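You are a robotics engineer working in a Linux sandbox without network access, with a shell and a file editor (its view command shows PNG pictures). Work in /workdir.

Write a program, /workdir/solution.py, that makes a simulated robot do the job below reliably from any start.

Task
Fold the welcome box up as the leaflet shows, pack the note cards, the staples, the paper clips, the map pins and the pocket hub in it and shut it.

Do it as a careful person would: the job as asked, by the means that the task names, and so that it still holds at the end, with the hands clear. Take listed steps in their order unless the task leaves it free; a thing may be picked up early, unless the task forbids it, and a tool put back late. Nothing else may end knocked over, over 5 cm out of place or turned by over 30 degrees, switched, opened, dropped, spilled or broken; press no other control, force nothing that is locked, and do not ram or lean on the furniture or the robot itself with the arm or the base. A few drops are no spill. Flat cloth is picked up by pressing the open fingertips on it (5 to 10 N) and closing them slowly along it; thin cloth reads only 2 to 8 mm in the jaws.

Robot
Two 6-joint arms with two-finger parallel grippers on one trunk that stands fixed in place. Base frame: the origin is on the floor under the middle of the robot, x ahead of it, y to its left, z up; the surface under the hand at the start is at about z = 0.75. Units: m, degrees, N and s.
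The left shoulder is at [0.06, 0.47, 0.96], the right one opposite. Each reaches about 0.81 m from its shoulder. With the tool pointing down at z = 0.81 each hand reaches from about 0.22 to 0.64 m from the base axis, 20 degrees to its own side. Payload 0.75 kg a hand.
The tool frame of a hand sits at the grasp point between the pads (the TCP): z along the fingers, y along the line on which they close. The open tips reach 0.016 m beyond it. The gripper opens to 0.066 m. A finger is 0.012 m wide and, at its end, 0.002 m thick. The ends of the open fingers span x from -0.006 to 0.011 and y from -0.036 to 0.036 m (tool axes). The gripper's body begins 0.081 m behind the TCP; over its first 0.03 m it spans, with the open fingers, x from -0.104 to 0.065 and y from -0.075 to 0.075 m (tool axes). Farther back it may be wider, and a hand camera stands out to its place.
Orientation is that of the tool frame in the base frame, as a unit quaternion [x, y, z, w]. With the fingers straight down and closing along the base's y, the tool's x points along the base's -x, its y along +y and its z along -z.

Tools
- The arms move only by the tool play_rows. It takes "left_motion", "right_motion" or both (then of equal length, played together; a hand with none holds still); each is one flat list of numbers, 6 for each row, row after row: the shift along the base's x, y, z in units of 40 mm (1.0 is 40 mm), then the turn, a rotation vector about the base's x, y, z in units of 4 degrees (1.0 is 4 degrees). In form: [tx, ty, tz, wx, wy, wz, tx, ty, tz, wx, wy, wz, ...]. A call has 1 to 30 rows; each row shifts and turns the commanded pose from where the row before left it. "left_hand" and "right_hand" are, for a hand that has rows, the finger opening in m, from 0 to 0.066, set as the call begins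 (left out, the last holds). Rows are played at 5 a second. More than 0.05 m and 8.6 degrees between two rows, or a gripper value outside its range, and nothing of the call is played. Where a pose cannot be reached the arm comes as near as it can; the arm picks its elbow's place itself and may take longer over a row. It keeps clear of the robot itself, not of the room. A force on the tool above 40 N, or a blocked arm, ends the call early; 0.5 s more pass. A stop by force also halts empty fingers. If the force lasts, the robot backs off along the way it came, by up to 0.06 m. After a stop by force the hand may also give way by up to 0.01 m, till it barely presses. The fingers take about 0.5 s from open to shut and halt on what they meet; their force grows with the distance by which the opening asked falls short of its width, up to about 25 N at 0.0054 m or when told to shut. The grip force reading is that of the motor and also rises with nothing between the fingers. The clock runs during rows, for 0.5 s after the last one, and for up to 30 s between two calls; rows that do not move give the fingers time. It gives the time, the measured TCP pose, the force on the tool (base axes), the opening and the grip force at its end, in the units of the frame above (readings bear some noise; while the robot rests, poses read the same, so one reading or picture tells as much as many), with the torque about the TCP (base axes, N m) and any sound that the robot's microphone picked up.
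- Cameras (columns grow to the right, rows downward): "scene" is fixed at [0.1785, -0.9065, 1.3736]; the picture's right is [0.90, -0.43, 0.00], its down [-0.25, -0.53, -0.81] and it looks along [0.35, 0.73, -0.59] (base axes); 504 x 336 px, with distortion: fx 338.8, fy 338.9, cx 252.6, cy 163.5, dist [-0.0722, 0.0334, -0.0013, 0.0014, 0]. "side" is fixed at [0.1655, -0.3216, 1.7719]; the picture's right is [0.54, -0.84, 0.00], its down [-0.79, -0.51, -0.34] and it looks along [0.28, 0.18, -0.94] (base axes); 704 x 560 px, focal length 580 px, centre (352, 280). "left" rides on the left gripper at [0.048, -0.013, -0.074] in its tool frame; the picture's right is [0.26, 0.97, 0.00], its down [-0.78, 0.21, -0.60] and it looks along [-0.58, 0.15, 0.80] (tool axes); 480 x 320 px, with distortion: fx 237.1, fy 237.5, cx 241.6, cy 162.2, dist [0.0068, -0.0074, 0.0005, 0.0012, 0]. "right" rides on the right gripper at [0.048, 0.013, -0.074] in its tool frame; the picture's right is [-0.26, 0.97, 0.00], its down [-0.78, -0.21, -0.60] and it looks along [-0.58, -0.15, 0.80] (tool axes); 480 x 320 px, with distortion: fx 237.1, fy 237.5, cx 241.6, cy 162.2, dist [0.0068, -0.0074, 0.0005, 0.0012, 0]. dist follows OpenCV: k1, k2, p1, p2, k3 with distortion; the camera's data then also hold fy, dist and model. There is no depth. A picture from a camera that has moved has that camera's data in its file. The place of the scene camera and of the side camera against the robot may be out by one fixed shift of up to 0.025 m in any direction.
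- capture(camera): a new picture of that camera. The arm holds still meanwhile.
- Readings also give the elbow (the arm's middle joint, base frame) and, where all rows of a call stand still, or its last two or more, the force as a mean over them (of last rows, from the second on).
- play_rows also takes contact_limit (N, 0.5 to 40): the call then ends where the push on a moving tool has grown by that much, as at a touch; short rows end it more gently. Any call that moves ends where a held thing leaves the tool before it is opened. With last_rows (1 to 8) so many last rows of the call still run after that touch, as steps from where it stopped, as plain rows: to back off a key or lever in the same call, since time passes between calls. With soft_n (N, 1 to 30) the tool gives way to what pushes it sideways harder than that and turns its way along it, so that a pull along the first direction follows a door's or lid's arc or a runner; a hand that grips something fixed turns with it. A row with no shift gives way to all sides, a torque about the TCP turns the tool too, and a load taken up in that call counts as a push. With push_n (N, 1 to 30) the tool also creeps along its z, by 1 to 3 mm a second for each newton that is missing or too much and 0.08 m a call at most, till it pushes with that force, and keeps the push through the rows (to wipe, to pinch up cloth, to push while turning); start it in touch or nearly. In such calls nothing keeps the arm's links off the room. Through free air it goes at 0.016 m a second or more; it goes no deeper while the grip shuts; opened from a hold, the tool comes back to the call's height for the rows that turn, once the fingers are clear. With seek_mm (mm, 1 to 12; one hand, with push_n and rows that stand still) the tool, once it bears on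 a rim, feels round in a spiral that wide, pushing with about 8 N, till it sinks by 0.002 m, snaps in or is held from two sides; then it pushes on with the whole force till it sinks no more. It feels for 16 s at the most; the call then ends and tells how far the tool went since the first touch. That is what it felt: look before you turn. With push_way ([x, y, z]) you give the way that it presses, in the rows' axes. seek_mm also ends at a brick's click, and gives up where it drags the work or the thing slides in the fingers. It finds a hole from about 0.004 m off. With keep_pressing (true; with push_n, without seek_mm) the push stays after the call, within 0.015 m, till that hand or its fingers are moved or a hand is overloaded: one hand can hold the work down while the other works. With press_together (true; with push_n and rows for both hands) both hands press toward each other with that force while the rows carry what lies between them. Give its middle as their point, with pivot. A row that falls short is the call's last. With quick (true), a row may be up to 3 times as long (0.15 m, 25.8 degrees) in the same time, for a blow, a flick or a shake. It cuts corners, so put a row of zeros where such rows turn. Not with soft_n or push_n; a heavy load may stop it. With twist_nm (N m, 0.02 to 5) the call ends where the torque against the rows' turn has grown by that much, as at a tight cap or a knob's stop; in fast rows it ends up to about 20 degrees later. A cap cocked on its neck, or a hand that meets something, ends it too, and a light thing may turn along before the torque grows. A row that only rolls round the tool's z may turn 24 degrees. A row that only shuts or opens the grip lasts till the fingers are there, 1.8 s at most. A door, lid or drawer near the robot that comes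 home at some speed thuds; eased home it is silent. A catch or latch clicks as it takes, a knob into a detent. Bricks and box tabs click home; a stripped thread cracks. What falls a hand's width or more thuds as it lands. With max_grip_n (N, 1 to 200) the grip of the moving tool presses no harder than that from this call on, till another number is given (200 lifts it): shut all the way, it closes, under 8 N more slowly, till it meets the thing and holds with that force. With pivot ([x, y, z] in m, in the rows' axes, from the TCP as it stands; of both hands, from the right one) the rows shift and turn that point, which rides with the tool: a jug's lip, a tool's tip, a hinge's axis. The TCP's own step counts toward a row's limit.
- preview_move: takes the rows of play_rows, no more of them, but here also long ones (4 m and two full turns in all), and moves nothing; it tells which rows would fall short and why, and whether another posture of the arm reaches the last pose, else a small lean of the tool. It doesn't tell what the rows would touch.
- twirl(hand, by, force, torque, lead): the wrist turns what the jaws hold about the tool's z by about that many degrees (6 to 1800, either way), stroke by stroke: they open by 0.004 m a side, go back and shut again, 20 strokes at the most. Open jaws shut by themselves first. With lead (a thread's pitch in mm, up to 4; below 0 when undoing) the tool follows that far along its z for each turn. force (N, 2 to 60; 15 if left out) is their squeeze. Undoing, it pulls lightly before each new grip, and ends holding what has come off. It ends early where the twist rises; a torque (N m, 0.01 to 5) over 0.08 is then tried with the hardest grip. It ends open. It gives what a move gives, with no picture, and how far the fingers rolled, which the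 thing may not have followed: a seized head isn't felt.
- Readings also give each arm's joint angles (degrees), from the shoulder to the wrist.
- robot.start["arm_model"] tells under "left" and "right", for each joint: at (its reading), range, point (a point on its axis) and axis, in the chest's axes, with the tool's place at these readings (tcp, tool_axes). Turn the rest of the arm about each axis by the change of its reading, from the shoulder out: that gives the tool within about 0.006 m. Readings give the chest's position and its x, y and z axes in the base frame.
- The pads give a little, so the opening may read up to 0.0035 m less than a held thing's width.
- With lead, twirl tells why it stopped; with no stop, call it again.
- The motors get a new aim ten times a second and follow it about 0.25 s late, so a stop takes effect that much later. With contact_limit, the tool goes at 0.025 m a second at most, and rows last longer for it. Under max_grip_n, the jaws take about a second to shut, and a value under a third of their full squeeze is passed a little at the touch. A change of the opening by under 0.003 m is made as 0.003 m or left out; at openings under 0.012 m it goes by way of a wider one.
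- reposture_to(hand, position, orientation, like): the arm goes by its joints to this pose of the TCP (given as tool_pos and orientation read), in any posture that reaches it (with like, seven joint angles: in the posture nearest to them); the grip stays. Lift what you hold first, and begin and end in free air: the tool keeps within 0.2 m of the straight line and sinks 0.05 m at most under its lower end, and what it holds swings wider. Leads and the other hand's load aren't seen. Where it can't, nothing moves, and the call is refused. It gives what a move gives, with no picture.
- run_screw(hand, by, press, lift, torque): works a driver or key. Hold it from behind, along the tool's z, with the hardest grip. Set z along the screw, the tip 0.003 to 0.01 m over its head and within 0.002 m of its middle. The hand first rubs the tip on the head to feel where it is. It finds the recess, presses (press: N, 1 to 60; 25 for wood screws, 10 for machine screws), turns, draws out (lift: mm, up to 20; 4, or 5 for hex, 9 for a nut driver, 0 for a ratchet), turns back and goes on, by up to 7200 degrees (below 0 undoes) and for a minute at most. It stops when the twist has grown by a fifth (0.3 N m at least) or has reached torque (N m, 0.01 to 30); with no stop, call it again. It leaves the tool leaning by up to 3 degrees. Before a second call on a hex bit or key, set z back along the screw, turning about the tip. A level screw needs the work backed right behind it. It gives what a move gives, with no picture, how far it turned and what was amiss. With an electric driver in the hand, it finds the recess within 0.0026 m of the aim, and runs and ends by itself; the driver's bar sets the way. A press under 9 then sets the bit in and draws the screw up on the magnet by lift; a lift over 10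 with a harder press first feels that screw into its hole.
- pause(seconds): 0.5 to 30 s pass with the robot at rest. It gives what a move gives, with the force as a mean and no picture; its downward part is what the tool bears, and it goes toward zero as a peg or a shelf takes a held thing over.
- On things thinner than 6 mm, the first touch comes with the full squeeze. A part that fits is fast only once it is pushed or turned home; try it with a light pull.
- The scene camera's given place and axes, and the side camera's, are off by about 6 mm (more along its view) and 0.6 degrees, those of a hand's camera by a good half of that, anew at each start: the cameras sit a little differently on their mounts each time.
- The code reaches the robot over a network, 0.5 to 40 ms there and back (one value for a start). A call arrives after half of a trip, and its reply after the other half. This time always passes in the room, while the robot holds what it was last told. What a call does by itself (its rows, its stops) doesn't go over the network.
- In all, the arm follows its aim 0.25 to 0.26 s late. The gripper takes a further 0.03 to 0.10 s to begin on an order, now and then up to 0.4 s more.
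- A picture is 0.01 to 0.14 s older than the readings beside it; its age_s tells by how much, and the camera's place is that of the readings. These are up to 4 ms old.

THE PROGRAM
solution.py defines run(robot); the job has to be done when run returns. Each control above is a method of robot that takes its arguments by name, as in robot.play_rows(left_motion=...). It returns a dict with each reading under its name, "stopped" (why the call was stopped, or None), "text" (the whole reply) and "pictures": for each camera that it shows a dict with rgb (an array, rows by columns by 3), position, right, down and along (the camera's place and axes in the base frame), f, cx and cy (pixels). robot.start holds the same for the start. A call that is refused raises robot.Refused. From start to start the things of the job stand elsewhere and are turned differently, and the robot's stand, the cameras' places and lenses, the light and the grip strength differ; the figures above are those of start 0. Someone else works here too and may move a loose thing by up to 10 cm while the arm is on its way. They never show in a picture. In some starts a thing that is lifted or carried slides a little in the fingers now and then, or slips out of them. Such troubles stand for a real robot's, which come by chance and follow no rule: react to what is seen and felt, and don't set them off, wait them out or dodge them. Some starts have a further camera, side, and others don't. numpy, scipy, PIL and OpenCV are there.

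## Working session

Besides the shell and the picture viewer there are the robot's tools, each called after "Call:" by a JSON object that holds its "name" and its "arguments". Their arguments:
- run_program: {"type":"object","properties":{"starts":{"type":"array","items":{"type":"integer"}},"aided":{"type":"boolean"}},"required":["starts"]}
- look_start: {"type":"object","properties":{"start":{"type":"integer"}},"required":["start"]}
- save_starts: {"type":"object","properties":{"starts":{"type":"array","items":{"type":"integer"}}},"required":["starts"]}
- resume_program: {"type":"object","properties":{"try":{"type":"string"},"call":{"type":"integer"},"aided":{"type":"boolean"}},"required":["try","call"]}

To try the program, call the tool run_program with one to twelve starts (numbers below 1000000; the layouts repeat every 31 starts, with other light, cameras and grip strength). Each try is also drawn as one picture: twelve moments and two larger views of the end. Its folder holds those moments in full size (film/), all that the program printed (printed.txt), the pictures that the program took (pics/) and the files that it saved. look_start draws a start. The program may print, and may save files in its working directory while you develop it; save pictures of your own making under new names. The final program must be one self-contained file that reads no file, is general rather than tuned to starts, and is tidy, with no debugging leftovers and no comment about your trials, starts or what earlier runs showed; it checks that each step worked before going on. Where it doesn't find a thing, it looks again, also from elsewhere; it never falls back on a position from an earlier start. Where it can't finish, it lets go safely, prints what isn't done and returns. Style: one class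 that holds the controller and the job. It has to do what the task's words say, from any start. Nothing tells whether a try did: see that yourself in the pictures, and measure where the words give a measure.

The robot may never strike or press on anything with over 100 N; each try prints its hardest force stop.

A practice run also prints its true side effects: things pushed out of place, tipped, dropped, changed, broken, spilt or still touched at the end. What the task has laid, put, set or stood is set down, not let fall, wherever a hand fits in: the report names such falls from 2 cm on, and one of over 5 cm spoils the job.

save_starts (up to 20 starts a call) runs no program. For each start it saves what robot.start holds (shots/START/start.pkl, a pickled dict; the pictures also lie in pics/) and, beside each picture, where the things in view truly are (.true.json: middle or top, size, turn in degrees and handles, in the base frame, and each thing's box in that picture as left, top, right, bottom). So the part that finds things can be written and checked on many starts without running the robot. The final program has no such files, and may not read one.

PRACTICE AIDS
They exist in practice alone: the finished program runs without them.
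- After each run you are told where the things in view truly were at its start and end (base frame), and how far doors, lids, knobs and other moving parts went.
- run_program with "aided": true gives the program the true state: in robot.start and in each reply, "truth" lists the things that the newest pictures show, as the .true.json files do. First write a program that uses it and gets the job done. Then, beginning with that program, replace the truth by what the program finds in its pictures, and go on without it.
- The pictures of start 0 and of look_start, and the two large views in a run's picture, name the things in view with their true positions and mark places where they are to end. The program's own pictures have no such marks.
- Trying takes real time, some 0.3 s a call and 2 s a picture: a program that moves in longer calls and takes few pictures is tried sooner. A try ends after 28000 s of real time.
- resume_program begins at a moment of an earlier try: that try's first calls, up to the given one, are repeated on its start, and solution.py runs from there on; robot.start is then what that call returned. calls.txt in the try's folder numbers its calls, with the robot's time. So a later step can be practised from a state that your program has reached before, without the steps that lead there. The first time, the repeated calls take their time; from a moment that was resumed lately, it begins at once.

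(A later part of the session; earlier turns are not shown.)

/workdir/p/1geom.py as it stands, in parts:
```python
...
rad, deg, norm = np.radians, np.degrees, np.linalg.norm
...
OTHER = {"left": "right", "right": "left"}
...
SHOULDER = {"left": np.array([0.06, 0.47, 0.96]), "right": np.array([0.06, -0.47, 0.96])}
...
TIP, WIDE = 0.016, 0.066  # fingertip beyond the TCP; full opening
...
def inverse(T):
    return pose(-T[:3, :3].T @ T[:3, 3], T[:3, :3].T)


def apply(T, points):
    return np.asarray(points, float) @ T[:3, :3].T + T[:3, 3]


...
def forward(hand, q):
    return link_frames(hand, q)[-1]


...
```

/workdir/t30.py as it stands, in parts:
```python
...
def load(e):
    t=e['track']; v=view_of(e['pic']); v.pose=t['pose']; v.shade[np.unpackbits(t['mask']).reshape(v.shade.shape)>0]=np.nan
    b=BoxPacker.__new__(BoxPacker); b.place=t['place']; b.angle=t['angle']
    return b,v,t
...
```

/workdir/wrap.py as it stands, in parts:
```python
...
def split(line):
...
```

```bash
cd /workdir && cat p/dev.py; sed -n 1,150p p/2arm.py
```

```text
import sys, pickle, copy, time, traceback
np.set_printoptions(precision=4,suppress=True,linewidth=200)
KNOWN=('taken','stopped','text','t','truth','pictures','chest position','chest axes','arm_model')
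def short(k): return ''.join(w[0] for w in k.split())
class Dev(BoxPacker):
    def __init__(s,robot,state=None):
        super().__init__(robot); s.log=[]; s.calls=[]; s.truth={}; s.n=0; s.out=[]; s.states={}; s.last={}; s.gauge=np.eye(4)
        if state:
            s.__dict__.update(pickle.load(open(f'/workdir/runs/{state[0]}/states.pkl','rb'))[state[1]])
            if state[0]<'076': s.fresh=set(s.truth); s.gauge=s.place@inverse(s.truebox())
        s.verbose=False; s.rescue=False; s.take(robot.start)
    def p(s,*a):
        if a[0] in('TROUBLE','NOT DONE'): a=(s.n,a[0],str(a[1]).split(':')[0],'/'.join(f.name for f in traceback.extract_tb(a[1].__traceback__)[1:] if f.name[0]!='<'))
        s.out.append(' '.join(str(x) for x in a)); open('live.txt','a').write(s.out[-1]+'\n')
    def mark(s,name=None):
        s.states[s.n]=copy.deepcopy({k:v for k,v in s.__dict__.items() if k not in('robot','reading','log','out','states','light','calls') and not callable(v)})
        if name: s.p('MARK',name,s.n,'t',s.reading['t'])
    def call(s,control,**a):
        s.n+=1; r=s.take(super().call(control,**a))
        st=[f for f in traceback.extract_stack() if f.name not in('<module>','call','play','move','stay','wait','persist','<lambda>','work','job','run')]
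        s.calls.append(dict(n=s.n,control=control,where=[(f.name,f.lineno) for f in st[-3:]],stop=r.get('stopped'),t=s.reading['t'],**{h:dict(F=s.reading[h+'_ft_force'],M=s.reading[h+'_moment'],op=s.opening(h),g=s.reading[h+'_grasp_force'],q=s.joints(h),aim=A.q,ff=A.force,lag=A.lag,cmd=A.command,read=s.read_joints(h)) for h,A in s.arm.items()}))
        if control=='capture':
            c=a['camera']; s.log.append(dict(cam=c,tag=str(s.n),pic=r['pictures'][c],r={k:v for k,v in s.reading.items() if k not in('pictures','truth','text')},truth=dict(s.truth),fresh=s.fresh))
        return r
    def take(s,r):
        s.fresh=set()
        for t in r.get('truth') or []:
            k=t['name'].replace('welcome box ',''); s.truth[k]=t; s.fresh.add(k)
        if r.get('stopped'): s.p(s.n,'gave' if 'left the tool' in r['stopped'] else 'STOP '+r['stopped'][11:].split('(the read')[0].replace('the force on the tool passed its limit at',''))
        for k in r:
            if k not in KNOWN and not k.startswith(('left_','right_','stopped in')) and 'allow a turn' not in k and k!='stops so far': s.p(s.n,'NOTE',k[:60],':',str(r[k])[:90])
        return r
    def cap(s,c): s.call('capture',camera=c)
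    def truebox(s):
        tr=s.truth; a=[(0,0)];b=[tr['welcome box']['centre'][:2]]
        for k,p in PANELS.items():
            if p.parent=='floor' and k in s.fresh: a.append(p.crease[:2,3]);b.append(tr[k]['pivot'][:2])
        a=np.array(a)@[1,1j];b=np.array(b)@[1,1j]
        yaw=np.angle(((b-b.mean())*np.conj(a-a.mean())).sum()+0.01*np.exp(1j*rad(tr['welcome box']['yaw']))); c=b.mean()-a.mean()*np.exp(1j*yaw)
        return s.gauge@pose([c.real,c.imag,0.75],rot_z(yaw))
    def perr(s,A,B=None):
        B=s.truebox() if B is None else B
        return ' '.join(f'{v:.1f}' for v in (*(A[:2,3]-B[:2,3])*1000,deg(wrap(2*(heading(A)-heading(B))))/2))
    def shown(s,k,t):
        new=abs(s.last.get(k,0)-t['now'])>1.2
        if new: s.last[k]=t['now']
        return new
    def tr(s):
        if 'welcome box' not in s.fresh: return ''
        b=s.truth['welcome box']
        return ' '.join(map(str,['@',*b['centre'][:2],round(b['yaw'])%360,f"tilt{b['tilt']}" if b['tilt'] else '',*[short(k)+'='+str(round(t['now'])) for k,t in s.truth.items() if 'now' in t and k in s.fresh and s.shown(k,t)]]))
    def note(s,h,tag=''):
        if not s.verbose: return
        if isinstance(s.verbose,str): s.cap(OTHER[h] if s.verbose=='other' else s.verbose)
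        B=s.place[:3,:3]; s.mark()
        s.p(f'{s.n:3d}',tag,'e',*(B.T@(s.tool(h)[:3,3]-s.aim(h)[:3,3])*1000).round().astype(int),'F',*(B.T@s.reading[h+'_ft_force']).round().astype(int),'op',round(s.opening(h)*1000,1),round(s.reading[h+'_grasp_force']),s.tr())
    def track(s,view,expected,names,reach,earlier=None):
        s.log[-1]['track']=dict(pose=view.pose,mask=np.packbits(np.isnan(view.shade)),names=names,reach=reach,place=s.place,angle=dict(expected),second=bool(earlier))
        f=super().track(view,expected,names,reach,earlier)
        if "welcome box" in s.fresh and expected!=s.angle and abs(expected["front wall"]-s.truth["front wall"]["now"])>20: s.p(s.n,"alt",round(f.hits),round(f.share,2)); return f
        if 'welcome box' in s.fresh:
            bad={k:round(f.angles[k]-s.truth[k]['now']) for k in PANELS if k in s.fresh and abs(f.angles[k]-s.truth[k]['now'])>2.5 and ('ear' not in k or k in names or s.angle[k])}
            s.p(s.n,'look' if earlier or not names or not face_on(view,f.angles,names[0]) else 'face',view.hand[0],'' if f.sure else 'UNSURE',f'{f.hits:.0f} {f.share:.2f} err',s.perr(f.place),*[f'{short(k)}{v:+d}' for k,v in bad.items()],s.tr())
            if s.rescue and f.sure and (any(abs(v)>8 for v in bad.values()) or norm(f.place[:2,3]-s.truebox()[:2,3])>0.008):
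                s.p('RESCUE'); f.place=s.truebox(); f.angles.update({k:s.truth[k]['now'] for k in bad}); s.angle.update({k:s.truth[k]['now'] for k in bad})
        else: s.p(s.n,'look',view.hand[0],f.sure,f'{f.hits:.0f} {f.share:.2f}',*[f'{short(k)}={f.angles[k]:.0f}' for k in names])
        return f
    def spot(s,view,name,near,reach):
        f=super().spot(view,name,near,reach); s.log[-1].setdefault('spots',[]).append((name,near,reach,view.pose))
        if name==s.now: s.p(s.n,'spot',short(name),f'{s.score:.2f}',name in s.fresh and f is not None and s.perr(f,s.item(name)),s.inbox(name))
        return f
    def item(s,k): return s.gauge@pose(s.truth[k]['centre'],rot_z(rad(s.truth[k]['yaw'])))
    def inbox(s,k):
        T=inverse(s.truebox())@s.item(k)
        return f"in {(T[:3,3]*1000).round()} {deg(heading(T))%180:.0f} t{s.truth[k]['tilt']}" if k in s.fresh and norm(T[:2,3])<.13 else ''
    def pack(s,name):
        s.now=name; s.mark(); super().pack(name)
    def look(s,*a,**k):
        v=super().look(*a,**k); s.mark(); return v
    def shift_box(s,goal):
        s.p('shift to',goal[:2,3].round(3),round(deg(heading(goal)))%360); super().shift_box(goal)
    def survey(s):
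        super().survey(); cv2.imwrite('light.png',np.uint8(np.clip(np.nan_to_num(s.light[2]),0,1.2)*200)[::-1,::-1])
        for h,a in s.arm.items(): s.p(h,deg(a.offset).round(1),(a.eye[:3,3]*1000).round(1))
        if s.truth:
            s.fresh=set(s.truth); t=s.truth.get('goods tray')
            s.p('box err',s.perr(s.place),s.tr(),'tray err',t and s.perr(s.tray,pose(t['centre'],rot_z(rad(t['yaw'])))),'edge',s.near_limit[1][[0,-1]].round(3))
            s.gauge=s.place@inverse(s.truebox())
        s.mark('surveyed')
def run(robot):
    t0=time.time(); d=Dev(robot,STATE)
    try: job(d)
    except Exception: d.p('EXC',repr(sys.exc_info()[1]),*[f'{f.name}:{f.lineno}' for f in traceback.extract_tb(sys.exc_info()[2])[1:]])
    d.p('real',round(time.time()-t0),'cpu',round(time.process_time()),'sim',d.reading['t'],'calls',d.n)
    pickle.dump(d.log,open('log.pkl','wb')); pickle.dump(d.calls,open('calls.pkl','wb')); pickle.dump(d.states,open('states.pkl','wb')); open('out.txt','w').write('\n'.join(d.out)+'\n')


class BoxPacker:
    """Drives both arms, keeps a model of the box and the goods up to date, and does the job."""

    def __init__(self, robot):
        self.robot = robot
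        self.reading = robot.start
        self.arm = {hand: Rec(mount=np.eye(4), offset=np.zeros(6), eye=np.eye(4), slack=np.zeros(6), lag=np.zeros(6),
                              force=np.zeros(3), opening=WIDE, busy=False, command=None, q=self.read_joints(hand))
                    for hand in SHOULDER}
        self.place = None  # the pose of the box's floor
        self.angle = {name: 0.0 for name in PANELS}  # of each panel against its parent, in degrees
        self.bar = POOR  # the score that a way has to beat
        self.clicks = 0
        self.tray = None
        self.goods = {}
        self.set_down = set()
        self.near_limit = ([0], [0.2])  # the free part of the table: values of y, and x at each
        self.far_limit = ([0], [0.55])

    # ------------------------------------------------------------------ the arms

    def call(self, control, **arguments):
        """Uses one of the robot's controls; keeps the readings and counts the clicks heard."""
        try:
            reply = getattr(self.robot, control)(**arguments)
        except self.robot.Refused as refusal:
            raise Trouble(f"{control} was refused: {refusal}") from refusal
        if "left_tool_pos" in reply:
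            self.reading = reply
        self.clicks += str(reply.get("heard")).count("click")
        return reply

    def read_pose(self, hand):
        return pose(self.reading[hand + "_tool_pos"],
                    Rotation.from_quat(self.reading[hand + "_orientation"]).as_matrix())

    def read_joints(self, hand):
        return rad(np.array(self.reading[hand + "_joint angles"])[[0, 1, 3, 4, 5, 6]]) * JOINT_SIGN[hand]

    def joints(self, hand):
        """The joint angles at which a faultless arm would have its tool where this one's is."""
        arm, read = self.arm[hand], self.read_joints(hand)
        q = joints_for(hand, arm.mount @ self.read_pose(hand), read)
        return (read if q is None else q) + arm.offset

    def command_for(self, hand, q):
        return inverse(self.arm[hand].mount) @ forward(hand, q - self.arm[hand].offset)

    def tool(self, hand):
        return forward(hand, self.joints(hand))

    def aim(self, hand):
        return forward(hand, self.arm[hand].q)

    def opening(self, hand):
        return self.reading[hand + "_opening"]

    def reposture(self, hand, q):
        """Goes by the joints; this also makes the commanded pose known, from which rows count."""
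        arm = self.arm[hand]
        T = self.command_for(hand, q)
        reply = self.call("reposture_to", hand=hand, position=T[:3, 3].tolist(),
                          orientation=Rotation.from_matrix(T[:3, :3]).as_quat().tolist(),
                          like=np.insert(deg((q - arm.offset) * JOINT_SIGN[hand]), 2, 0).tolist())
        if reply["stopped"]:
            self.settle()
            raise Trouble(f"the {hand} arm stopped: {reply['stopped']}")
        arm.command, arm.q, arm.force = T, q, np.zeros(3)

    def settle(self):
        """After a stop the commands are where the arms have got to."""
        for hand, arm in self.arm.items():
            arm.command, arm.q, arm.force = self.holding(hand), self.joints(hand), np.zeros(3)

    def holding(self, hand):
        """The command that keeps an arm where it is against its own weight."""
        q = self.read_joints(hand)
        sag = rad(SAG * weight_torques(link_frames(hand, q)))
        return forward(hand, q - sag) @ inverse(forward(hand, q)) @ self.read_pose(hand)

    def true_up(self, hand):
        """In free air, what the tool is off its aim tells how far the command is from what it was taken to be."""
        arm, tool, aim = self.arm[hand], self.tool(hand), self.aim(hand)
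        if norm(self.reading[hand + "_ft_force"]) < 15:
            arm.command = pose(arm.command[:3, 3] + tool[:3, 3] - aim[:3, 3], tool[:3, :3] @ aim[:3, :3].T @ arm.command[:3, :3])

    def sync(self, hand):
        self.reposture(hand, self.joints(hand) - rad([0, 1.5, 0, 0, 0, 0]))

    def play(self, hand, path, opening=None, force=None, **options):
        """Plays joint angles as rows, allowing for sag and friction; force is what the fingertips are to exert."""
        arm = self.arm[hand]
        before = arm.force
        if force is not None:
            arm.force = np.array(force, float)
        if not before.any():
            arm.lag = np.zeros(6)
        if opening is not None:
            options[hand + "_hand"] = arm.opening = float(np.clip(opening, 0, WIDE))
        commands = [arm.command]
        for i, q in enumerate(path):
            frames = link_frames(hand, q)
            weight = weight_torques(frames)
            force = before + (arm.force - before) * min(1, (i + 1) / min(3, len(path)))
            push = joint_torques(frames, 5, apply(frames[5], (0, 0, TIP)), force)
            step = (q - arm.q) / rad(0.15)
            arm.slack = np.clip(step, -0.5, 0.5) if arm.force[2] < -4 else np.clip(arm.slack + step, -1, 1)
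            lead = (STICK + STICK_LOAD * abs(weight - 1.4 * push)) * arm.slack + GIVE * push - SAG * weight
            for goal in in_rows(arm.command, [self.command_for(hand, q + arm.lag + rad(lead))], 0.24, 42):
                commands.append(goal)
                arm.q, arm.command = q, goal
        while len(commands) > 1:
            reply = self.call("play_rows", **{hand + "_motion": as_rows(commands[:31])}, **options)
            options.pop(hand + "_hand", None)
            done = int(re.search(r"row (\d+)", reply["stopped"])[1]) if "left the tool" in str(reply["stopped"]) else 30
            for _ in range(4):
                if "left the tool" in str(reply["stopped"]):  # a panel gave way: both arms take up their loads again
                    back = {hand: commands[done], OTHER[hand]: self.arm[OTHER[hand]].command}
                    reply = self.call("play_rows", **{h + "_motion": as_rows([blend(self.holding(h), T, s / 3) for s in range(4)])
                                                      for h, T in back.items()})
            if reply["stopped"] or any("out of reach" in key for key in reply):
                self.settle()
                raise Trouble(f"the {hand} arm stopped: {reply['stopped'] or 'a row fell short'}")
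            commands = commands[done:]
        if norm((self.tool(hand) - self.aim(hand))[:3, 3]) > 0.03 and norm(self.reading[hand + "_ft_force"]) > 15:
            self.settle()
            raise Trouble(f"something is in the {hand} hand's way")

    def move(self, hand, *poses, speed=0.1, spin=30, **options):
        """Goes straight through the poses."""
        path = joint_path(hand, in_rows(self.aim(hand), poses, speed, spin), self.arm[hand].q)
        if path is None:
            raise Trouble(f"the {hand} arm can't follow its path")
        self.play(hand, path, **options)

    def stay(self, hand, rows=1, **options):
        self.play(hand, [self.arm[hand].q] * rows, **options)

    def await_jaws(self, hand):
        for _ in range(8):
            before = self.opening(hand)
            self.stay(hand)
            if abs(self.opening(hand) - before) < 0.0008:
                break

    def wait(self, seconds):
        self.call("pause", seconds=seconds)
```

```bash
cd /workdir && cat > t45.py <<'E'
"""sweep end and tuck start in all runs"""
import pickle,sys,glob
from lib import *
for r in sorted(glob.glob('runs/'+sys.argv[1]+'_*')):
    C=pickle.load(open(r+'/calls.pkl','rb')); S=pickle.load(open(r+'/states.pkl','rb'))
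    idx=[i for i,c in enumerate(C) if c['where'][-1][0]=='tuck_flap']
    if not idx: continue
    i=idx[0]; st=S[max(k for k in S if k<=C[i]['n'])]; P=st['place']
    h=max(SHOULDER,key=lambda h:norm(C[i][h]['aim']-C[i-1][h]['aim'])); o=OTHER[h]
    def f(c,h):
        tip=lambda q:apply(inverse(P)@forward(h,q),(0,0,TIP))*1000
        return ' '.join(f'{v:4.0f}' for v in (*(tip(c[h]['q'])-tip(c[h]['aim']))[1:],*(P[:3,:3].T@c[h]['F'])[1:]))+' |'
    print(r[5:8],r[14:].ljust(3),h[0],f"bw{st['angle']['back wall']:3.0f} l{st['angle']['lid']:3.0f} lf{st['angle']['lid flap']:3.0f} w{st['angle']['left lid wing']:3.0f}{st['angle']['right lid wing']:3.0f}",f(C[i-4],o),f(C[i-1],o),f(C[i],h),f(C[i+1],h),f(C[i+2],h))
E
python3 t45.py '1[12][1289]'
```

```text
112 31  l bw 36 l -0 lf 59 w 97 92   -4    1    6    3 |   -0   -2    1    3 |  -87    1   -4   -0 |    3    2   -5   -0 |    2    3    0    1 |
112 66  l bw 37 l -0 lf 55 w 96 95   -6   -1    4    4 |    1   -5    1    2 | -107   -0   -4   -1 |    1    1   -5   -1 |    2   -0    1    2 |
112 67  l bw 39 l -1 lf 53 w 97 96   -2   -1    5    4 |    3   -3    2    3 |  -89    1   -4   -0 |    2    0   -5   -0 |    1    1   -1    2 |
112 69  l bw 37 l -0 lf 57 w 94 95   -2   -0    3    2 |    2   -2    1    3 |    1    2   -4    0 |    1   -1    1    1 |    0   -2    0    1 |
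112 71  l bw 38 l -0 lf 59 w 95 94   -5   -2    3    3 |   -1   -3    1    4 |    1    0   -6   -1 |    3    1    1    2 |    2    0    1    1 |
112 75  l bw 37 l -1 lf 57 w 96 96   -4    2    4    4 |    1   -3    1    3 |  -20   -0   -6   -1 |   -1   -1   -7   -0 |    3    2    0    2 |
112 76  l bw 39 l -1 lf 55 w 94 95   -7    0    4    4 |    1   -3    4    3 |    0    1   -6   -0 |    1    3    0    2 |    1    3    2    3 |
112 81  l bw 36 l -0 lf 58 w 94 96   -8   -1    3    2 |   -2   -3    0    1 |    0    2   -5   -0 |    1   -2    1    1 |    1   -2    0    1 |
118 108 l bw 39 l -0 lf 59 w 95 93   -4   -1    5    4 |    2   -4    1    2 |  -88   -1   -3   -1 |    3    0   -4    0 |   -1   -1   -1    2 |
118 110 l bw 39 l -0 lf 50 w 95 94   -4    2    5    5 |    2   -1    3    3 |  -35    1   -3   -1 |    1    0   -5   -1 |    1    3    1    1 |
118 112 l bw 36 l  2 lf 53 w 96 96   -4    1    5    4 |    2   -2    2    3 |    1    4   -2   -0 |    1   -0    0    2 |    1   -1    0    2 |
118 115 l bw 38 l -1 lf 57 w 95 92   -7   -3    4    4 |    0   -6    2    3 |  -93   -1   -4   -0 |   -2   -2   -5   -1 |    0    2   -0    2 |
118 117 l bw 37 l -0 lf 56 w 96 90   -6    1    5    4 |   -0   -3    1    3 |  -90    3   -3   -1 |    2    3   -4   -1 |   -0    0   -1    2 |
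118 119 l bw 37 l  2 lf 59 w 95 94   -6   -2    4    4 |    1   -5    1    3 |  -88   -0   -4   -1 |    4   -0   -6   -1 |   -0    3    1    2 |
118 120 l bw 38 l -1 lf 52 w 95 95   -4   -1    4    4 |    3   -4    2    4 |   -0    0   -8   -0 |    2    2    0    2 |    2    1   -0    2 |
118 121 l bw 37 l -0 lf 58 w 92 95   -2   -1    5    4 |    3   -4    3    2 |  -90   -1   -4   -0 |    1    1   -6   -1 |    0    1    1    2 |
118 123 l bw 40 l -1 lf 61 w 96 91   -5   -1    4    4 |    1   -4    0    3 |  -71    2   -4   -0 |    1    2   -4   -2 |    1    0    0    3 |
118 95  l bw 41 l -0 lf 62 w 94 92   -4   -2    5    3 |    1   -5    1    4 | -106   -4   -4   -0 |    6    4   -6   -0 |   -1   -0   -1    3 |
118 99  l bw 38 l  2 lf 56 w 94 92   -2   -1    5    4 |    3   -5    2    3 |  -71    0   -4   -1 |    2    0   -4   -0 |    1    2    1    2 |
119 125 l bw 38 l -0 lf 59 w 95 93   -3   -2    5    4 |    2   -4    1    2 |    0    1   -5   -1 |    1    2    1    2 |    1    2    1    2 |
119 127 l bw 37 l -0 lf 54 w 94 93   -5    0    5    4 |    2   -3    2    3 |    2    1   -5   -0 |    1    2    0    2 |    1    2    1    2 |
119 129 l bw 38 l  1 lf 60 w 95 91   -2   -0    5    3 |    3   -2    3    3 |  -92    1   -3   -2 |    2    2   -4    0 |    1    2    1    3 |
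119 131 l bw 38 l -1 lf 53 w 96 91   -3    0    5    5 |    3   -3    3    3 |    0    1   -4   -0 |   -0   -1    0    2 |   -0   -1   -1    1 |
119 132 r bw 36 l -0 lf 55 w 94 96  -12   -2    5    3 |   -5   -3    2    3 |    2    2   -2   -0 |    1   -1    0    2 |   -0   -2    1    2 |
119 133 l bw 39 l  0 lf 58 w 95 93   -4    0    4    4 |    1   -3    2    3 | -108    2   -4   -1 |    2   -0   -6   -1 |    2    3    1    2 |
119 134 l bw 39 l -0 lf 52 w 95 95   -3    0    3    4 |    3   -3    2    5 |    2    1   -4   -0 |    1    1   -1    2 |    1    1    1    2 |
119 135 l bw 37 l -2 lf 56 w 91 94   -2    1    6    3 |    3   -3    2    4 |    1    0   -4   -1 |    2    2    1    2 |    1    2    0    2 |
119 136 l bw 34 l -0 lf 63 w 96 91   -5   -2    6    3 |   -0   -5    2    3 |    4    3   -5   -1 |   -2    2    1    3 |   -3   -0    0    2 |
119 137 l bw 37 l  2 lf 62 w 90 95   -0    0    4    3 |    4   -1    3    4 |    3    2   -5   -2 |    2    2    1    2 |    2    2    1    2 |
119 138 l bw 38 l  0 lf 58 w 93 90   -4   -3    7    4 |    2   -6    4    4 |   -2   -3   -4   -1 |    2   -1    1    3 |    2   -1    1    2 |
121 124 l bw 37 l -0 lf 56 w 96 92   -6   -0    3    5 |    2   -4    2    2 |  -94   -3   -5   -1 |   -3   -5   -6   -1 |    1    2   -1    2 |
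121 139 l bw 40 l -3 lf 55 w 96 96   -7   -0    2    5 |    2   -4    1    4 |  -92    1   -4   -0 |   -0   -0   -5   -1 |    0    2   -0    2 |
121 140 l bw 38 l -0 lf 58 w 97 95   -7   -0    4    3 |   -2   -3    0    2 |    1    1   -5   -0 |    1    2   -0    2 |    1    1   -0    2 |
121 142 l bw 38 l -2 lf 53 w 95 95   -4    0    6    3 |    1   -2    1    2 |  -89    4   -3   -1 |    2    3   -5   -1 |   -0    0    1    2 |
121 144 l bw 38 l -0 lf 56 w 92 95   -2   -0    6    4 |    3   -5    3    3 |  -87   -0   -4   -1 |    3   -0   -6   -1 |    1    2   -1    2 |
121 145 l bw 38 l -1 lf 55 w 94 96   -6    0    4    4 |    1   -4    3    4 |  -92   -1   -3   -0 |   -1   -2   -6   -1 |    2    3    0    2 |
121 147 l bw 37 l -0 lf 59 w 94 96   -7   -1    5    4 |   -1   -2    0    4 |  -92    1   -4   -1 |   -1    1   -6   -0 |    1    2    1    3 |
121 149 l bw 38 l -0 lf 53 w 95 95   -4    0    3    4 |    2   -3    1    3 |  -73   -1   -5   -1 |   -2   -2   -7   -0 |    1    3    1    2 |
121 153 l bw 40 l -2 lf 53 w 94 92   -9    0    4    3 |   -2   -3    2    3 |  -71    3   -4   -0 |    3    3   -7   -1 |    2    2    1    2 |
121 159 l bw 39 l -0 lf 58 w 95 93   -5    0    6    4 |    2   -3    4    3 |   -0    1   -4   -1 |    1    1    1    2 |    0    1    1    0 |
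121 166 l bw 37 l -1 lf 60 w 88 93   -6    0    4    4 |    1   -3    3    4 |  -93   -2   -4    0 |   -0   -1   -4    0 |    2    2   -1    1 |
122 170 l bw 38 l -1 lf 57 w 94 96   -4   -1    5    3 |   -0   -5    2    2 |    1    2   -3   -1 |   -1   -0    0    2 |   -2   -0    0    1 |
122 171 l bw 38 l -0 lf 56 w 93 91   -6    2    4    4 |    0   -2    2    2 |    2    1   -5   -1 |    2    2    1    4 |    2    2    1    2 |
122 177 l bw 38 l -1 lf 57 w 96 96   -4   -0    4    5 |    3   -5    3    4 |  -78   -4   -4   -0 |   -3   -3   -5    1 |   -1    2   -0    2 |
122 178 l bw 36 l -1 lf 53 w 96 96   -5   -0    3    4 |   -0   -4    1    3 |    1    1   -4   -1 |    3    3   -0    2 |    3    3    1    2 |
122 180 l bw 37 l  1 lf 58 w 94 95   -5    1    4    5 |    1   -3    2    2 |  -74    2   -4   -0 |   -3    3   -7   -1 |    4   -1    1    3 |
122 181 l bw 38 l  1 lf 59 w 94 90   -5    1    7    7 |    4    5    8   11 |  -74   -1   -4    0 |   -4   -1   -7    0 |   26   45    6   26 |
122 183 l bw 36 l -0 lf 58 w 96 92   -3    1    5    4 |   -0   -2    1    3 |  -70   -3   -4    0 |    1   -3   -4   -1 |    1    3    1    2 |
122 185 l bw 38 l  1 lf 57 w 95 93   -6   -1    5    4 |    1   -2    1    4 |  -88    4   -4   -0 |    3    5   -5   -2 |    1    1    0    2 |
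122 190 l bw 38 l  2 lf 52 w 98 94   -6   -4    6    3 |   -0   -4    2    3 |    3    1   -6   -1 |    1    3    0    3 |    1    2    1    2 |
122 194 r bw 36 l -2 lf 53 w 90 95   -2    7   13   10 |   10   11    8    8 |   -5   -0   -7    2 |   38   33    1    4 |   33   31    8   36 |
122 197 l bw 38 l -0 lf 57 w 95 95   -5   -0    3    4 |    2   -4    1    2 |   -0   -0   -6   -1 |    2    2   -0    2 |    2    2    0    2 |
```

```bash
cd /workdir && ls runs/122_start181/film; python3 - <<'E'
import pickle,cv2,numpy as np
ims=[]
for r,tags in (('122_start181',('904','931','933','935')),('122_start194',('962','992'))):
    L=pickle.load(open(f'runs/{r}/log.pkl','rb'))
    for e in L:
        if e['tag'] in tags:
            ims.append(np.uint8(e['pic']['rgb'])[...,::-1]); print(r,e['tag'],{''.join(w[0] for w in k.split()):round(t['now']) for k,t in e['truth'].items() if 'now' in t})
cv2.imwrite('v/a.png',np.vstack([np.hstack(ims[i:i+2]) for i in range(0,len(ims),2)]))
E
```

```text
00_0s.png
01_57s.png
02_111s.png
03_216s.png
04_336s.png
05_515s.png
06_837s.png
07_1034s.png
08_1275s.png
09_1572s.png
10_1935s.png
11_2178s.png
122_start181 904 {'rfe': 90, 'rs': 92, 'fw': 89, 'wt': 90, 'iw': 89, 'rbe': 91, 'bw': 38, 'lfe': 90, 'lf': 60, 'l': 0, 'rlw': 89, 'llw': 94, 'lbe': 90, 'ls': 90}
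122_start181 931 {'rfe': 90, 'rs': 91, 'fw': 90, 'wt': 90, 'iw': 89, 'rbe': 91, 'bw': 80, 'lfe': 90, 'lf': 60, 'l': 30, 'rlw': 84, 'llw': 94, 'lbe': 92, 'ls': 90}
122_start181 933 {'rfe': 90, 'rs': 91, 'fw': 90, 'wt': 90, 'iw': 89, 'rbe': 91, 'bw': 60, 'lfe': 90, 'lf': 61, 'l': 25, 'rlw': 84, 'llw': 94, 'lbe': 92, 'ls': 90}
122_start181 935 {'rfe': 90, 'rs': 91, 'fw': 90, 'wt': 90, 'iw': 89, 'rbe': 91, 'bw': 50, 'lfe': 90, 'lf': 60, 'l': 21, 'rlw': 84, 'llw': 94, 'lbe': 92, 'ls': 90}
122_start194 962 {'rs': 92, 'rfe': 90, 'rbe': 90, 'fw': 89, 'wt': 92, 'iw': 87, 'bw': 32, 'rlw': 95, 'l': 0, 'lf': 55, 'llw': 89, 'lbe': 89, 'ls': 92, 'lfe': 90}
122_start194 992 {'rs': 92, 'rfe': 90, 'rbe': 91, 'fw': 89, 'wt': 89, 'iw': 90, 'bw': 47, 'rlw': 95, 'l': 22, 'lf': 68, 'llw': 77, 'lbe': 90, 'ls': 89, 'lfe': 90}
```

View /workdir/v/a.png

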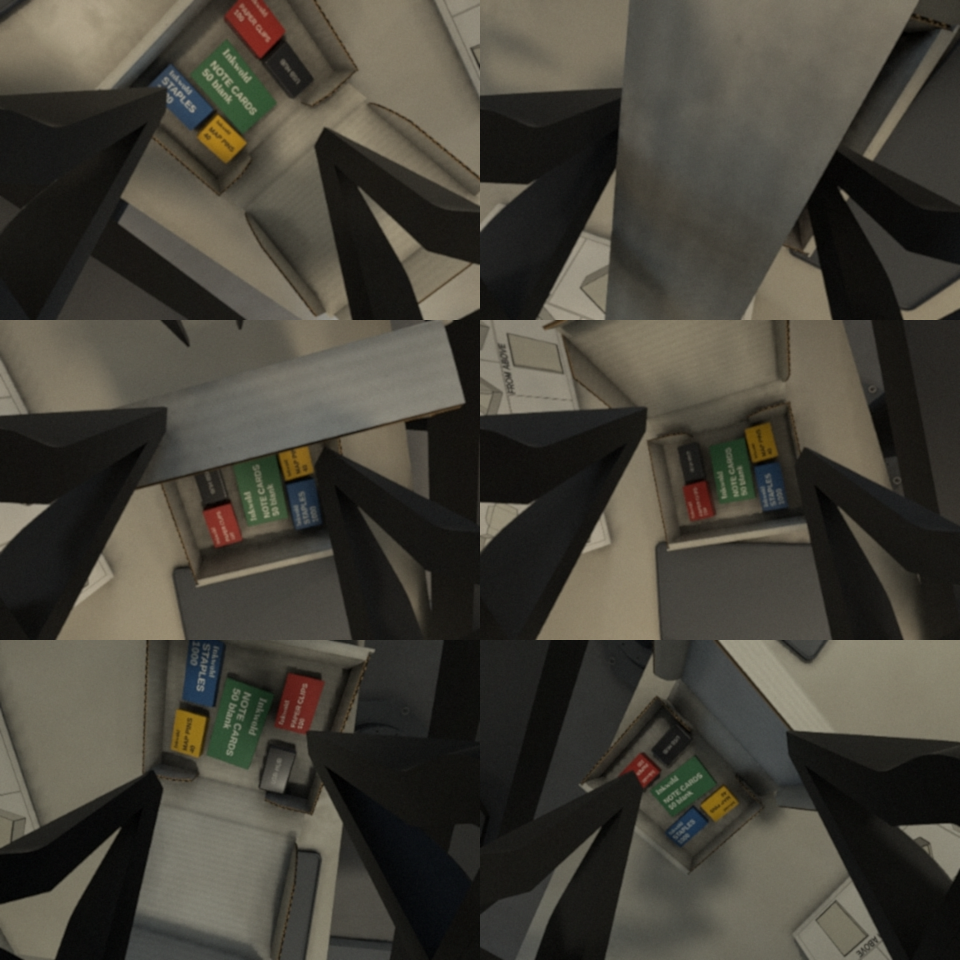

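```bash
cd /workdir && sed -n 1,164p p/4job.py
```

```text
    # ------------------------------------------------------------------ moving and holding the box

    def crease(self, name, along=0.0, turned=False):
        """The frame on a panel's crease, fixed to its parent or turned with it: x outward, z toward the inside."""
        panel = PANELS[name]
        return panel_frames(self.place, self.angle)[name if turned else panel.parent] @ panel.crease @ pose((0, along, 0))

    def arrange(self, plan):
        """Slides the box, in one or two moves, to the nearest place where the plan finds a good way; gives that way."""
        rim = on_panels(pose(), self.angle, EDGES.panel[::3], EDGES.middle[::3])
        search = partial(self.search_places, rim)
        for slack in (0, 8, 16, 24, 32):
            found = search(plan, slack, 1.8) or search(plan, slack, 0.7)
            if found and found.place is self.place:
                self.make_room(found.way.hand, found.way.path)
                return found.way
            if not found and (far := search(plan, slack, 1, False)):
                found = search(lambda: self.free_to(far.place, rim) and self.shift_way(far.place), 24, 1.8)
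            if not found or found.place is self.place:
                break
            self.shift_box(found.place)
        raise Trouble("there is no place where the hands get at the box")

    def box_room(self, place, rim):
        """How far the box stays from the furniture and the table's edge at a place."""
        return min(self.furniture_room(apply(place, rim), TABLE + 0.02) - 0.01,
                   self.table_room(apply(place, [(0, -0.08, 0), (0, 0.08, 0)])).min() - 0.045)

    def free_to(self, place, rim):
        """Tells whether the box is no more cramped on the direct way to a place than where it is."""
        least = min(0, self.box_room(self.place, rim)) - 0.003
        return all(self.box_room(blend(self.place, place, s), rim) >= least for s in (0.5, 0.25, 0.75, 0.12, 0.37, 0.63, 0.88))

    def search_places(self, rim, plan, slack, stride, direct=True):
        """Tries the places that the box can be slid to, nearest first, skipping those within a stride of a bad one."""
        here, turns = self.place, rad(range(-176, 177, 8) if self.handles() else range(-24, 25, 8))
        moves = np.array(list(product(np.arange(-16, 17) * 0.015, np.arange(-13, 14) * 0.03, turns)))
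        costs = 3 * moves.any(1) + norm(moves * SHIFT_COST, axis=1) + 15 * (abs(here[1, 3] + moves[:, 1]) - abs(here[1, 3]))
        least, skip, found, best = min(0, self.box_room(here, rim)), np.zeros(len(moves), bool), None, 2 * POOR
        for i in (i for i in np.argsort(costs) if not skip[i]):
            (x, y, turn), stays = moves[i], not moves[i].any()
            if GOOD - slack - costs[i] <= best:
                break
            place = here if stays else pose((x, y, 0)) @ here @ pose(R=rot_z(turn))
            if (room := self.box_room(place, rim)) < least - 0.03:
                skip |= abs(moves - moves[i]) @ (1, 1, 0.3) < least - room
            if room < least or direct and not self.free_to(place, rim):
                continue
            cost = 0 if stays else costs[i] + 300 * max(0, -room)
            self.place, self.bar = place, max(POOR, best + cost - 4)
            way = plan()
            self.place, self.bar = here, POOR
            if not way or direct and not stays and not self.shift_way(place):
                skip |= norm((moves - moves[i]) * SHIFT_COST, axis=1) < stride
            elif (score := min(way.score + slack * stays, GOOD - slack) - cost) > best:
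                found, best = Rec(place=place, way=way), score
            else:
                skip |= norm((moves - moves[i]) * SHIFT_COST, axis=1) < 0.6 * stride
        return found

    def handles(self):
        """The sides that stand well enough to be gripped."""
        return [name for name in ("left side", "right side") if self.angle[name] > 75]

    def shift_way(self, goal):
        """To take a standing side near its top, or else to press on the blank, and to slide the box to a place."""
        if self.handles():
            grips = [tip_at(self.crease(name, 0, True), (0.022, 0, 0), axes((-1, lean, -0.1), (0, 0, side)))
                     for name, side, lean in product(self.handles(), (1, -1), (0, -0.5, 0.5))]
            ways = [Rec(hand=hand, grip=grip, cost=20 + 20 * grip[2, 2]) for hand, grip in product(SHOULDER, grips)]
        else:  # the farther off its middle the blank is dragged, the more it turns
            middle, move = np.array([0, 0.055, BOARD]), inverse(self.place) @ goal
            slide = apply(move, middle) - middle
            point = middle + 0.045 * heading(move) * np.cross(slide, (0, 0, 1)) / (slide @ slide + 1e-6)
            ways = [Rec(hand=hand, grip=leaning(hand, apply(self.place, point + (x, 0, 0.0001 * tilt)), tilt), cost=0.1 * tilt + 150 * abs(x))
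                    for hand, tilt, x in product(SHOULDER, (0, 20, 35), (0, 0.06, -0.06)) if (abs(point - middle + (x, 0, 0)) < (0.065, 0.19, 1)).all()]
        return self.best(ways, lambda way, s: blend(self.place, goal, s) @ inverse(self.place) @ way.grip, np.linspace([0], 1, 9), 0.03)

    def shift_box(self, goal):
        way = self.shift_way(goal)
        if not way:
            raise Trouble("neither hand can slide the box")
        hand = way.hand
        self.park(OTHER[hand])
        self.travel(hand, pose((0, 0, 0.04)) @ way.grip, opening=0.03 if self.handles() else WIDE, max_grip_n=200)
        self.move(hand, way.grip, speed=0.05)
        if self.handles():
            self.stay(hand, opening=0)
            self.move(hand, *way.poses[1:], speed=0.07, spin=18)
            self.stay(hand, opening=0.024)
        else:
            self.press(hand, 10)
            self.move(hand, *way.poses[1:], speed=0.05, force=3.3 * unit((way.poses[-1] - way.grip)[:3, 3]) - (0, 0, 10))
            self.stay(hand, 2, force=(0, 0, -10))
        self.place = goal
        self.let_go(hand, 0.045)
        self.look(hand)

    def holds_at(self, points):
        """The ways in which a hand could hold the box down at one of these points of it."""
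        return [Rec(hand=hand, down=leaning(hand, point + (0, 0, 0.008 * np.sin(rad(tilt))), tilt, 0, swing), cost=0.05 * tilt + 0.4 * i)
                for hand, (i, point), tilt, swing in product(SHOULDER, enumerate(apply(self.place, points)), (10, 28, 38, 46, 54), (0, -30, 30, -60, 60))]

    @staticmethod
    def over(hold, height):
        return pose((0, 0, height)) @ hold.down

    def hold_down(self, hold, newtons):
        self.travel(hold.hand, self.over(hold, 0.02), opening=0.02, max_grip_n=200)
        self.move(hold.hand, hold.down, speed=0.04)
        self.press(hold.hand, newtons)

    def let_go(self, hand, height=0.08):
        """Takes the load off the fingertips without dragging them, and lifts them."""
        start = self.aim(hand)
        inward = unit((SHOULDER[hand] - start[:3, 3]) * (1, 1, 0))
        for lift in ((0, 0, height), (0, 0, height) + 0.3 * height * inward, (0, 0, 0.025), (0, 0, 0.012)):
            poses = [pose((0, 0, z)) @ start for z in (0.0005, 0.001, 0.0015, 0.002, 0.003, 0.006, 0.012) if self.arm[hand].force.any()]
            if joint_path(hand, in_rows(start, poses + [pose(lift) @ start], 0.1, 30), self.arm[hand].q):
                break
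        self.move(hand, *poses, pose(lift) @ start, force=(0, 0, 0))

    # ------------------------------------------------------------------ folding

    def stance(self, way, pin, opening, tilt, z=0.0):
        """One fingertip on the card beside a crease, the other out over the panel, tilted toward the first."""
        z += BOARD / 2 + 0.0015 * np.sin(rad(tilt))
        R, tip = axes((0, 0, -1), (way.side, 0, 0)), (0, -way.side * opening / 2, TIP)
        T = tip_at(way.frame, (-pin, 0, z), rot_y(-rad(tilt)) @ R, tip)
        for _ in range(3 if way.planar and tilt > 0 else 0):
            out = way.frame[:3, :3].T @ (T[:3, 3] - SHOULDER[way.hand])
            lean = np.arctan(out[1] / out[0] * np.sin(rad(tilt)))
            T = tip_at(way.frame, (-pin, 0, z + 0.0055 * abs(np.sin(lean))), rot_y(-rad(tilt)) @ rot_x(lean) @ R, tip)
        return T

    def pinch_way(self, name):
        """To roll a panel over with one hand."""
        frame, ways = self.crease(name), []
        if self.table_room(apply(self.place, [(0, 0, 0), (0, 0.1, 0)]) - 0.045 * frame[:3, 0]).min() < 0.025:
            return None  # a stroke may slide the box that way
        for hand, side, planar in product(SHOULDER, (1, -1), (False, True)):
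            out = frame[:3, :3].T @ (frame[:3, 3] - SHOULDER[hand])
            if not planar or abs(out[1]) < 0.4 * out[0]:
                ways.append(Rec(hand=hand, frame=frame, side=side, planar=planar, cost=2 * planar))
        steps = [(0.015, WIDE, 0, 0.06), (0.015, WIDE, -3), (0.019, 0.055, 25), (0.019, 0.055, 50), (0.038, 0.025, 50),
                 (0.057, 0.025, 46) if "side" in name else (0.05, 0.025, 42)]
        return self.best(ways, self.stance, steps, 0.05)

    def fold(self, name, least, goal):
        """Rolls a panel over, stroke by stroke, till it stays at the least angle or beyond."""
        length = apply(inverse(PANELS[name].crease), np.c_[PANELS[name].outline, PANELS[name].outline[:, 0]])[:, 0].max()
        hold, strokes = goal / KEEP, 0
        while (angle := self.angle[name]) < least:
            if (strokes := strokes + 1) > 10:
                raise Trouble(f"the {name} doesn't stay up")
            way = self.arrange(lambda: self.pinch_way(name))
            self.stroke(way, max(0, angle), length + 0.047 * (name == "wall top"), 134 if "side" in name and angle < 63 else hold)
            self.angle[name] = min(goal, angle + 15 if angle < 6 else angle + 29)
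            self.look(way.hand, name)
            self.p(name, f"hold {hold:.0f} set {self.angle[name]:.1f} score {way.score:.0f}")
            if angle > 0.8 * goal:
                hold = min(170, hold + (goal - self.angle[name]) / KEEP)
```

```bash
cd /workdir && sed -n 225,320p p/4job.py; sed -n '/MARK raising the sides/,/MARK turning/p' runs/122_start174/out.txt | cut -c1-170
```

```text
    @staticmethod
    def turned(way, angle, lift=0.0):
        """A grip on a panel that stands at this angle."""
        return pose((0, 0, lift)) @ way.frame @ pose(R=rot_y(-rad(angle))) @ way.grip

    def ear_way(self, name, goal):
        """To take an ear from above and turn it, while the other hand holds the flat end of the box down."""
        frame = self.crease(name)
        up, x = np.sign(frame[2, 1]), np.sign(PANELS[name].crease[0, 3])
        ways = [Rec(hand=hand, frame=frame, cost=0.2 * lean,
                    grip=tip_at(pose(), (0.038 + 0.0006 * lean, up * 0.002, 0), axes((np.tan(rad(lean)), -up, 0), (0, 0, side))))
                for hand, side, lean in product(SHOULDER, (1, -1), (0, 20) if "front" in name else (0,))]
        points = [(-0.08 * x, -0.165, BOARD), (0, -0.165, BOARD), (0.08 * x, -0.165, BOARD), (-0.06 * x, 0.2, BOARD), (-0.06 * x, 0.26, BOARD)]
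        return self.best(ways, self.turned, np.linspace([self.angle[name]], goal, 8), 0, self.holds_at(points))

    def fold_ear(self, name, low, high):
        """Turns an ear past its place, or back from it, till it rests between these angles."""
        goal, over = (low + high) / 2, 0
        for _ in range(5):
            angle = self.angle[name]
            if low <= angle <= high:
                return
            turn = min(168, (goal + over) / KEEP) if angle < low else goal
            way = self.arrange(lambda: self.ear_way(name, turn))
            hand = way.hand
            self.hold_down(way.hold, 14)
            self.travel(hand, self.turned(way, angle, 0.035), 0.83, opening=0.022, max_grip_n=200)
            self.move(hand, self.turned(way, angle), speed=0.06)
            self.stay(hand, opening=0)
            self.move(hand, *[self.turned(way, a, 0.002) for a in np.linspace(angle, turn, 22)], spin=41)
            self.wait(8)
            self.note(hand, "turned")
            self.move(hand, *[self.turned(way, a, 0.002) for a in np.linspace(turn, goal, 9)[1:]], spin=41)
            self.angle[PANELS[name].parent] = 93.0  # this also sets the side upright again
            way.frame = self.crease(name)
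            self.move(hand, self.turned(way, goal), speed=0.015)
            self.stay(hand, opening=0.018)
            self.move(hand, self.turned(way, goal, 0.04))
            self.let_go(way.hold.hand)
            self.angle.update({name: goal, PANELS[name].parent: 89.0})
            self.look(hand, name)
            self.p(name, f"turn {turn:.0f} set {self.angle[name]:.1f} score {way.score:.0f}")
            over += np.clip(goal - self.angle[name], 0, 6)
        raise Trouble(f"the {name} doesn't stay turned in")

    def fold_pair(self, panel, least, goal):
        for name in sorted(("left " + panel, "right " + panel), key=lambda name: -getattr(self.pinch_way(name), "score", -99)):
            self.persist(lambda: self.fold(name, least, goal), name)

    def turn_ears(self):
        for end, low, high in (("back ear", 87, 96), ("front ear", 84, 90)):
            for name in ("left " + end, "right " + end):
                self.look(nearer_hand(self.place), name)
                self.persist(lambda: self.fold_ear(name, low, high), name)
MARK raising the sides 282 t 587.7
284 look r  57 0.70 err -0.5 0.6 -0.0 @ 0.364 -0.174 167 
303 look r  74 0.88 err -1.8 0.2 0.0 ls-3 @ 0.367 -0.173 167  lbe=92
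left back ear turn 155 set 93.4 score -3
305 look r  74 0.88 err -1.6 -0.4 -0.0 ls-3 @ 0.367 -0.173 167 
shift to [ 0.367 -0.173] 191
315 look r  43 0.73 err -0.9 0.6 -0.1 ls-3 @ 0.366 -0.173 190 
334 look r  77 0.87 err -0.5 -0.3 -0.1 ls-3 @ 0.366 -0.172 189  rs=90 rbe=91
right back ear turn 155 set 91.5 score -4
337 look r  73 0.86 err 0.2 0.2 -0.2 ls-3 @ 0.366 -0.172 189 
shift to [ 0.382 -0.232] 189
346 look r  32 0.74 err -0.6 0.8 0.2 rs-3 ls-3 @ 0.382 -0.234 189  rs=92
366 look r  75 0.89 err -0.1 -0.2 -0.1 rs-3 ls-3 @ 0.381 -0.233 189  lfe=87
left front ear turn 147 set 86.0 score -4
368 look r  79 0.88 err -0.9 -1.3 0.0 rs-3 rfe+26 ls-3 @ 0.381 -0.233 189 
shift to [ 0.411 -0.204] 181
378 look r  41 0.77 err -0.6 1.1 0.1 rs-3 rfe+26 ls-3 @ 0.411 -0.208 179 
397 look r  68 0.80 err -1.1 0.1 -0.0 rs+6 rfe+146 ls-3 @ 0.411 -0.208 179  rs=83
right front ear turn 147 set 102.9 score -8
415 look r  71 0.85 err -1.2 0.1 0.0 rs+6 rfe+146 ls-3 @ 0.411 -0.208 179 
right front ear turn 87 set 102.7 score -5
436 look r  67 0.80 err -0.9 -0.0 0.0 rs+6 rfe+146 ls-3 @ 0.411 -0.208 179 
right front ear turn 87 set 102.7 score -5
457 look r  70 0.83 err -0.9 0.2 -0.0 rs+6 rfe+145 ls-3 @ 0.411 -0.208 179 
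right front ear turn 87 set 102.2 score -5
478 look r  69 0.80 err -0.9 -0.0 0.0 rs+6 rfe+132 ls-3 @ 0.411 -0.208 179 
right front ear turn 87 set 89.1 score -5
478 TROUBLE the right front ear doesn't stay turned in fold_ear
483 look r  71 0.81 err -0.5 -0.0 0.0 rs+6 rfe+146 ls-3 @ 0.411 -0.208 179 
501 look r  69 0.82 err -1.5 0.4 -0.1 rs+6 rfe+146 ls-3 @ 0.411 -0.208 179 
right front ear turn 87 set 102.6 score -5
522 look r  69 0.82 err -0.8 -0.0 -0.0 rs+6 rfe+132 ls-3 @ 0.411 -0.208 179 
right front ear turn 87 set 89.2 score -5
MARK turning the ears in 522 t 1186.9
```

```bash
cd /workdir && grep -n "def \|^class " p/1see.py p/3see.py; sed -n '/    def track/,$p' p/3see.py | head -120
```

```text
p/1see.py:3:def blank_edges():
p/1see.py:21:def view_of(picture):
p/1see.py:32:def project(view, points, camera=None):
p/1see.py:37:def sample(image, pixels):
p/1see.py:42:def grid(low, high, cell, z=TABLE):
p/1see.py:47:def on_panels(place, angles, panels, points):
p/1see.py:53:def edges_in_sight(eye, place, angles):
p/1see.py:74:def bearing(view, angles, name, eye=None):
p/1see.py:80:def face_on(view, angles, name):
p/1see.py:85:def edge_maps(shade):
p/1see.py:91:        def across(image):
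p/1see.py:102:def search_box(view, places, angles, reach, cell):
p/1see.py:124:def find_edges(view, camera, place, angles, reach):
p/1see.py:150:def finger_corners(views):
p/1see.py:162:def doubts_of(camera_shift, camera_turn, box_shift, box_turn, angles=0):
p/1see.py:167:def fit_box(view, place, angles, doubts):
p/1see.py:169:    def state(x):
p/1see.py:174:    def misses(x):
p/1see.py:195:def looks_like(view, colour):
p/1see.py:205:def find_good(view, good, near, reach):
p/1see.py:209:    def best_shift(frame, reach, cell):
p/1see.py:210:        def flat(image, z):
p/1see.py:214:        def edges(image, axis):
p/3see.py:4:    def snap(self, camera):
p/3see.py:17:    def true_camera(self, view):
p/3see.py:21:    def viewpoints(self, hand, target, distances, swings=(0,)):
p/3see.py:31:    def peer(self, hand, target, distance, above, tried=()):
p/3see.py:40:    def survey(self):
p/3see.py:59:    def circle_blank(self, hand):
p/3see.py:73:    def place_view(self, view):
p/3see.py:86:    def calibrate(self, views):
p/3see.py:88:        def misses(x):
p/3see.py:97:        def all_misses(x):
p/3see.py:116:    def map_table(self, views):
p/3see.py:132:        def rise(line):
p/3see.py:152:    def track(self, view, expected, names, reach, earlier=None):
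p/3see.py:161:                def clarity(angle):
p/3see.py:175:    def sight(self, hand, target, above, names, states, earlier=None):
p/3see.py:189:    def look(self, hand, *names, states=({},)):
    def track(self, view, expected, names, reach, earlier=None):
        """Fits the box to a picture, starting with and without the named panels, whose angles may have changed."""
        places = [self.place @ pose(R=rot_z(a)) for a in np.arange(-6 * reach, 6.01 * reach, 0.025)]
        fits = []
        for angles in (expected, expected | dict.fromkeys(names, np.nan))[:1 + bool(names)]:
            loose = {name: 0.2 if angle == 0 else 2 for name, angle in angles.items()}
            place = search_box(view, places, angles, reach, 0.002)[0]
            view.place, angles = fit_box(view, place, angles, doubts_of(0.0006, 0.1, 0.005, 2, [*loose.values()])).place, dict(expected)
            for name in names:
                def clarity(angle):
                    return (sum(find_edges(one, one.pose, one.place, angles | {name: angle}, 2.5).clarity for one in (view, earlier) if one)
                            - 0.02 * abs(angle - expected[name]))

                least = max(-50 if "ear" in name else -3, angles[name] - 80)
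                angles[name] = max(np.arange(least, min(125, angles[name] + 35), 2.0), key=clarity)
                loose[name] = 2 if face_on(view, angles, name) else 8
            fits.append(fit_box(view, view.place, angles, doubts_of(0.0006, 0.1, 0.005, 2, [*loose.values()])))
        fit = max(fits, key=lambda fit: fit.hits * fit.share)
        fit.sure = (fit.share > 0.6 and fit.hits > 20 and fit.doubts[6:8].max() < 0.0015
                    and all(doubt < (3.5 if angle > 55 else 7) for doubt, angle in zip(fit.doubts[9:], fit.angles.values())))
        fit.angles |= {name: angle for name, angle in expected.items() if name not in names and not 0 < angle < 75}
        return fit

    def sight(self, hand, target, above, names, states, earlier=None):
        """A view of the box, with the place and the angles that it shows; in doubt, from elsewhere too."""
        views = []
        for distance, reach in ((0.3, 0.035), (0.3, 0.06), (0.38, 0.13), (0.33, 0.13), (0.27, 0.13))[:2 if earlier else 5]:
            views.append(view := self.peer(hand, target, distance, above, views))
            for reach in sorted({reach, max(reach, 0.08)}):
                fit = max((self.track(view, self.angle | state, names, reach, earlier) for state in states), key=lambda fit: fit.hits * fit.share)
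                if fit.share > 0.68:
                    break
            if fit.sure:
                view.place, view.angles = fit.place, fit.angles
                return view
        raise Trouble("the box can't be made out")

    def look(self, hand, *names, states=({},)):
        """Finds the box again, how the named panels stand and which state it is in."""
        frames = panel_frames(self.place, self.angle)
        target = np.mean([apply(frames[name], np.mean(PANELS[name].extent, 0)) for name in ("floor", *names[:1])], 0)
        above = apply(self.crease(names[0], 0, True), (0.04 if "ear" in names[0] else 0.17, 0, 0)) if names else target
        view = self.sight(hand, target, above, names, states)
        self.place = view.place
        if names and face_on(view, view.angles, names[0]):
            toward = partial(bearing, view, view.angles, names[0])
            eyes = [(hand, (forward(hand, q) @ SIGHT)[:3, 3]) for hand in SHOULDER for q in self.viewpoints(hand, target, (0.3, 0.36))]
            hand, eye = min(eyes, key=lambda eye: toward(eye[1]) @ toward())
            with suppress(Trouble):
                slanted = self.sight(hand, target, eye, names, states, view)
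                view.angles |= {name: slanted.angles[name] for name in names}
        self.angle = view.angles
        return view
```

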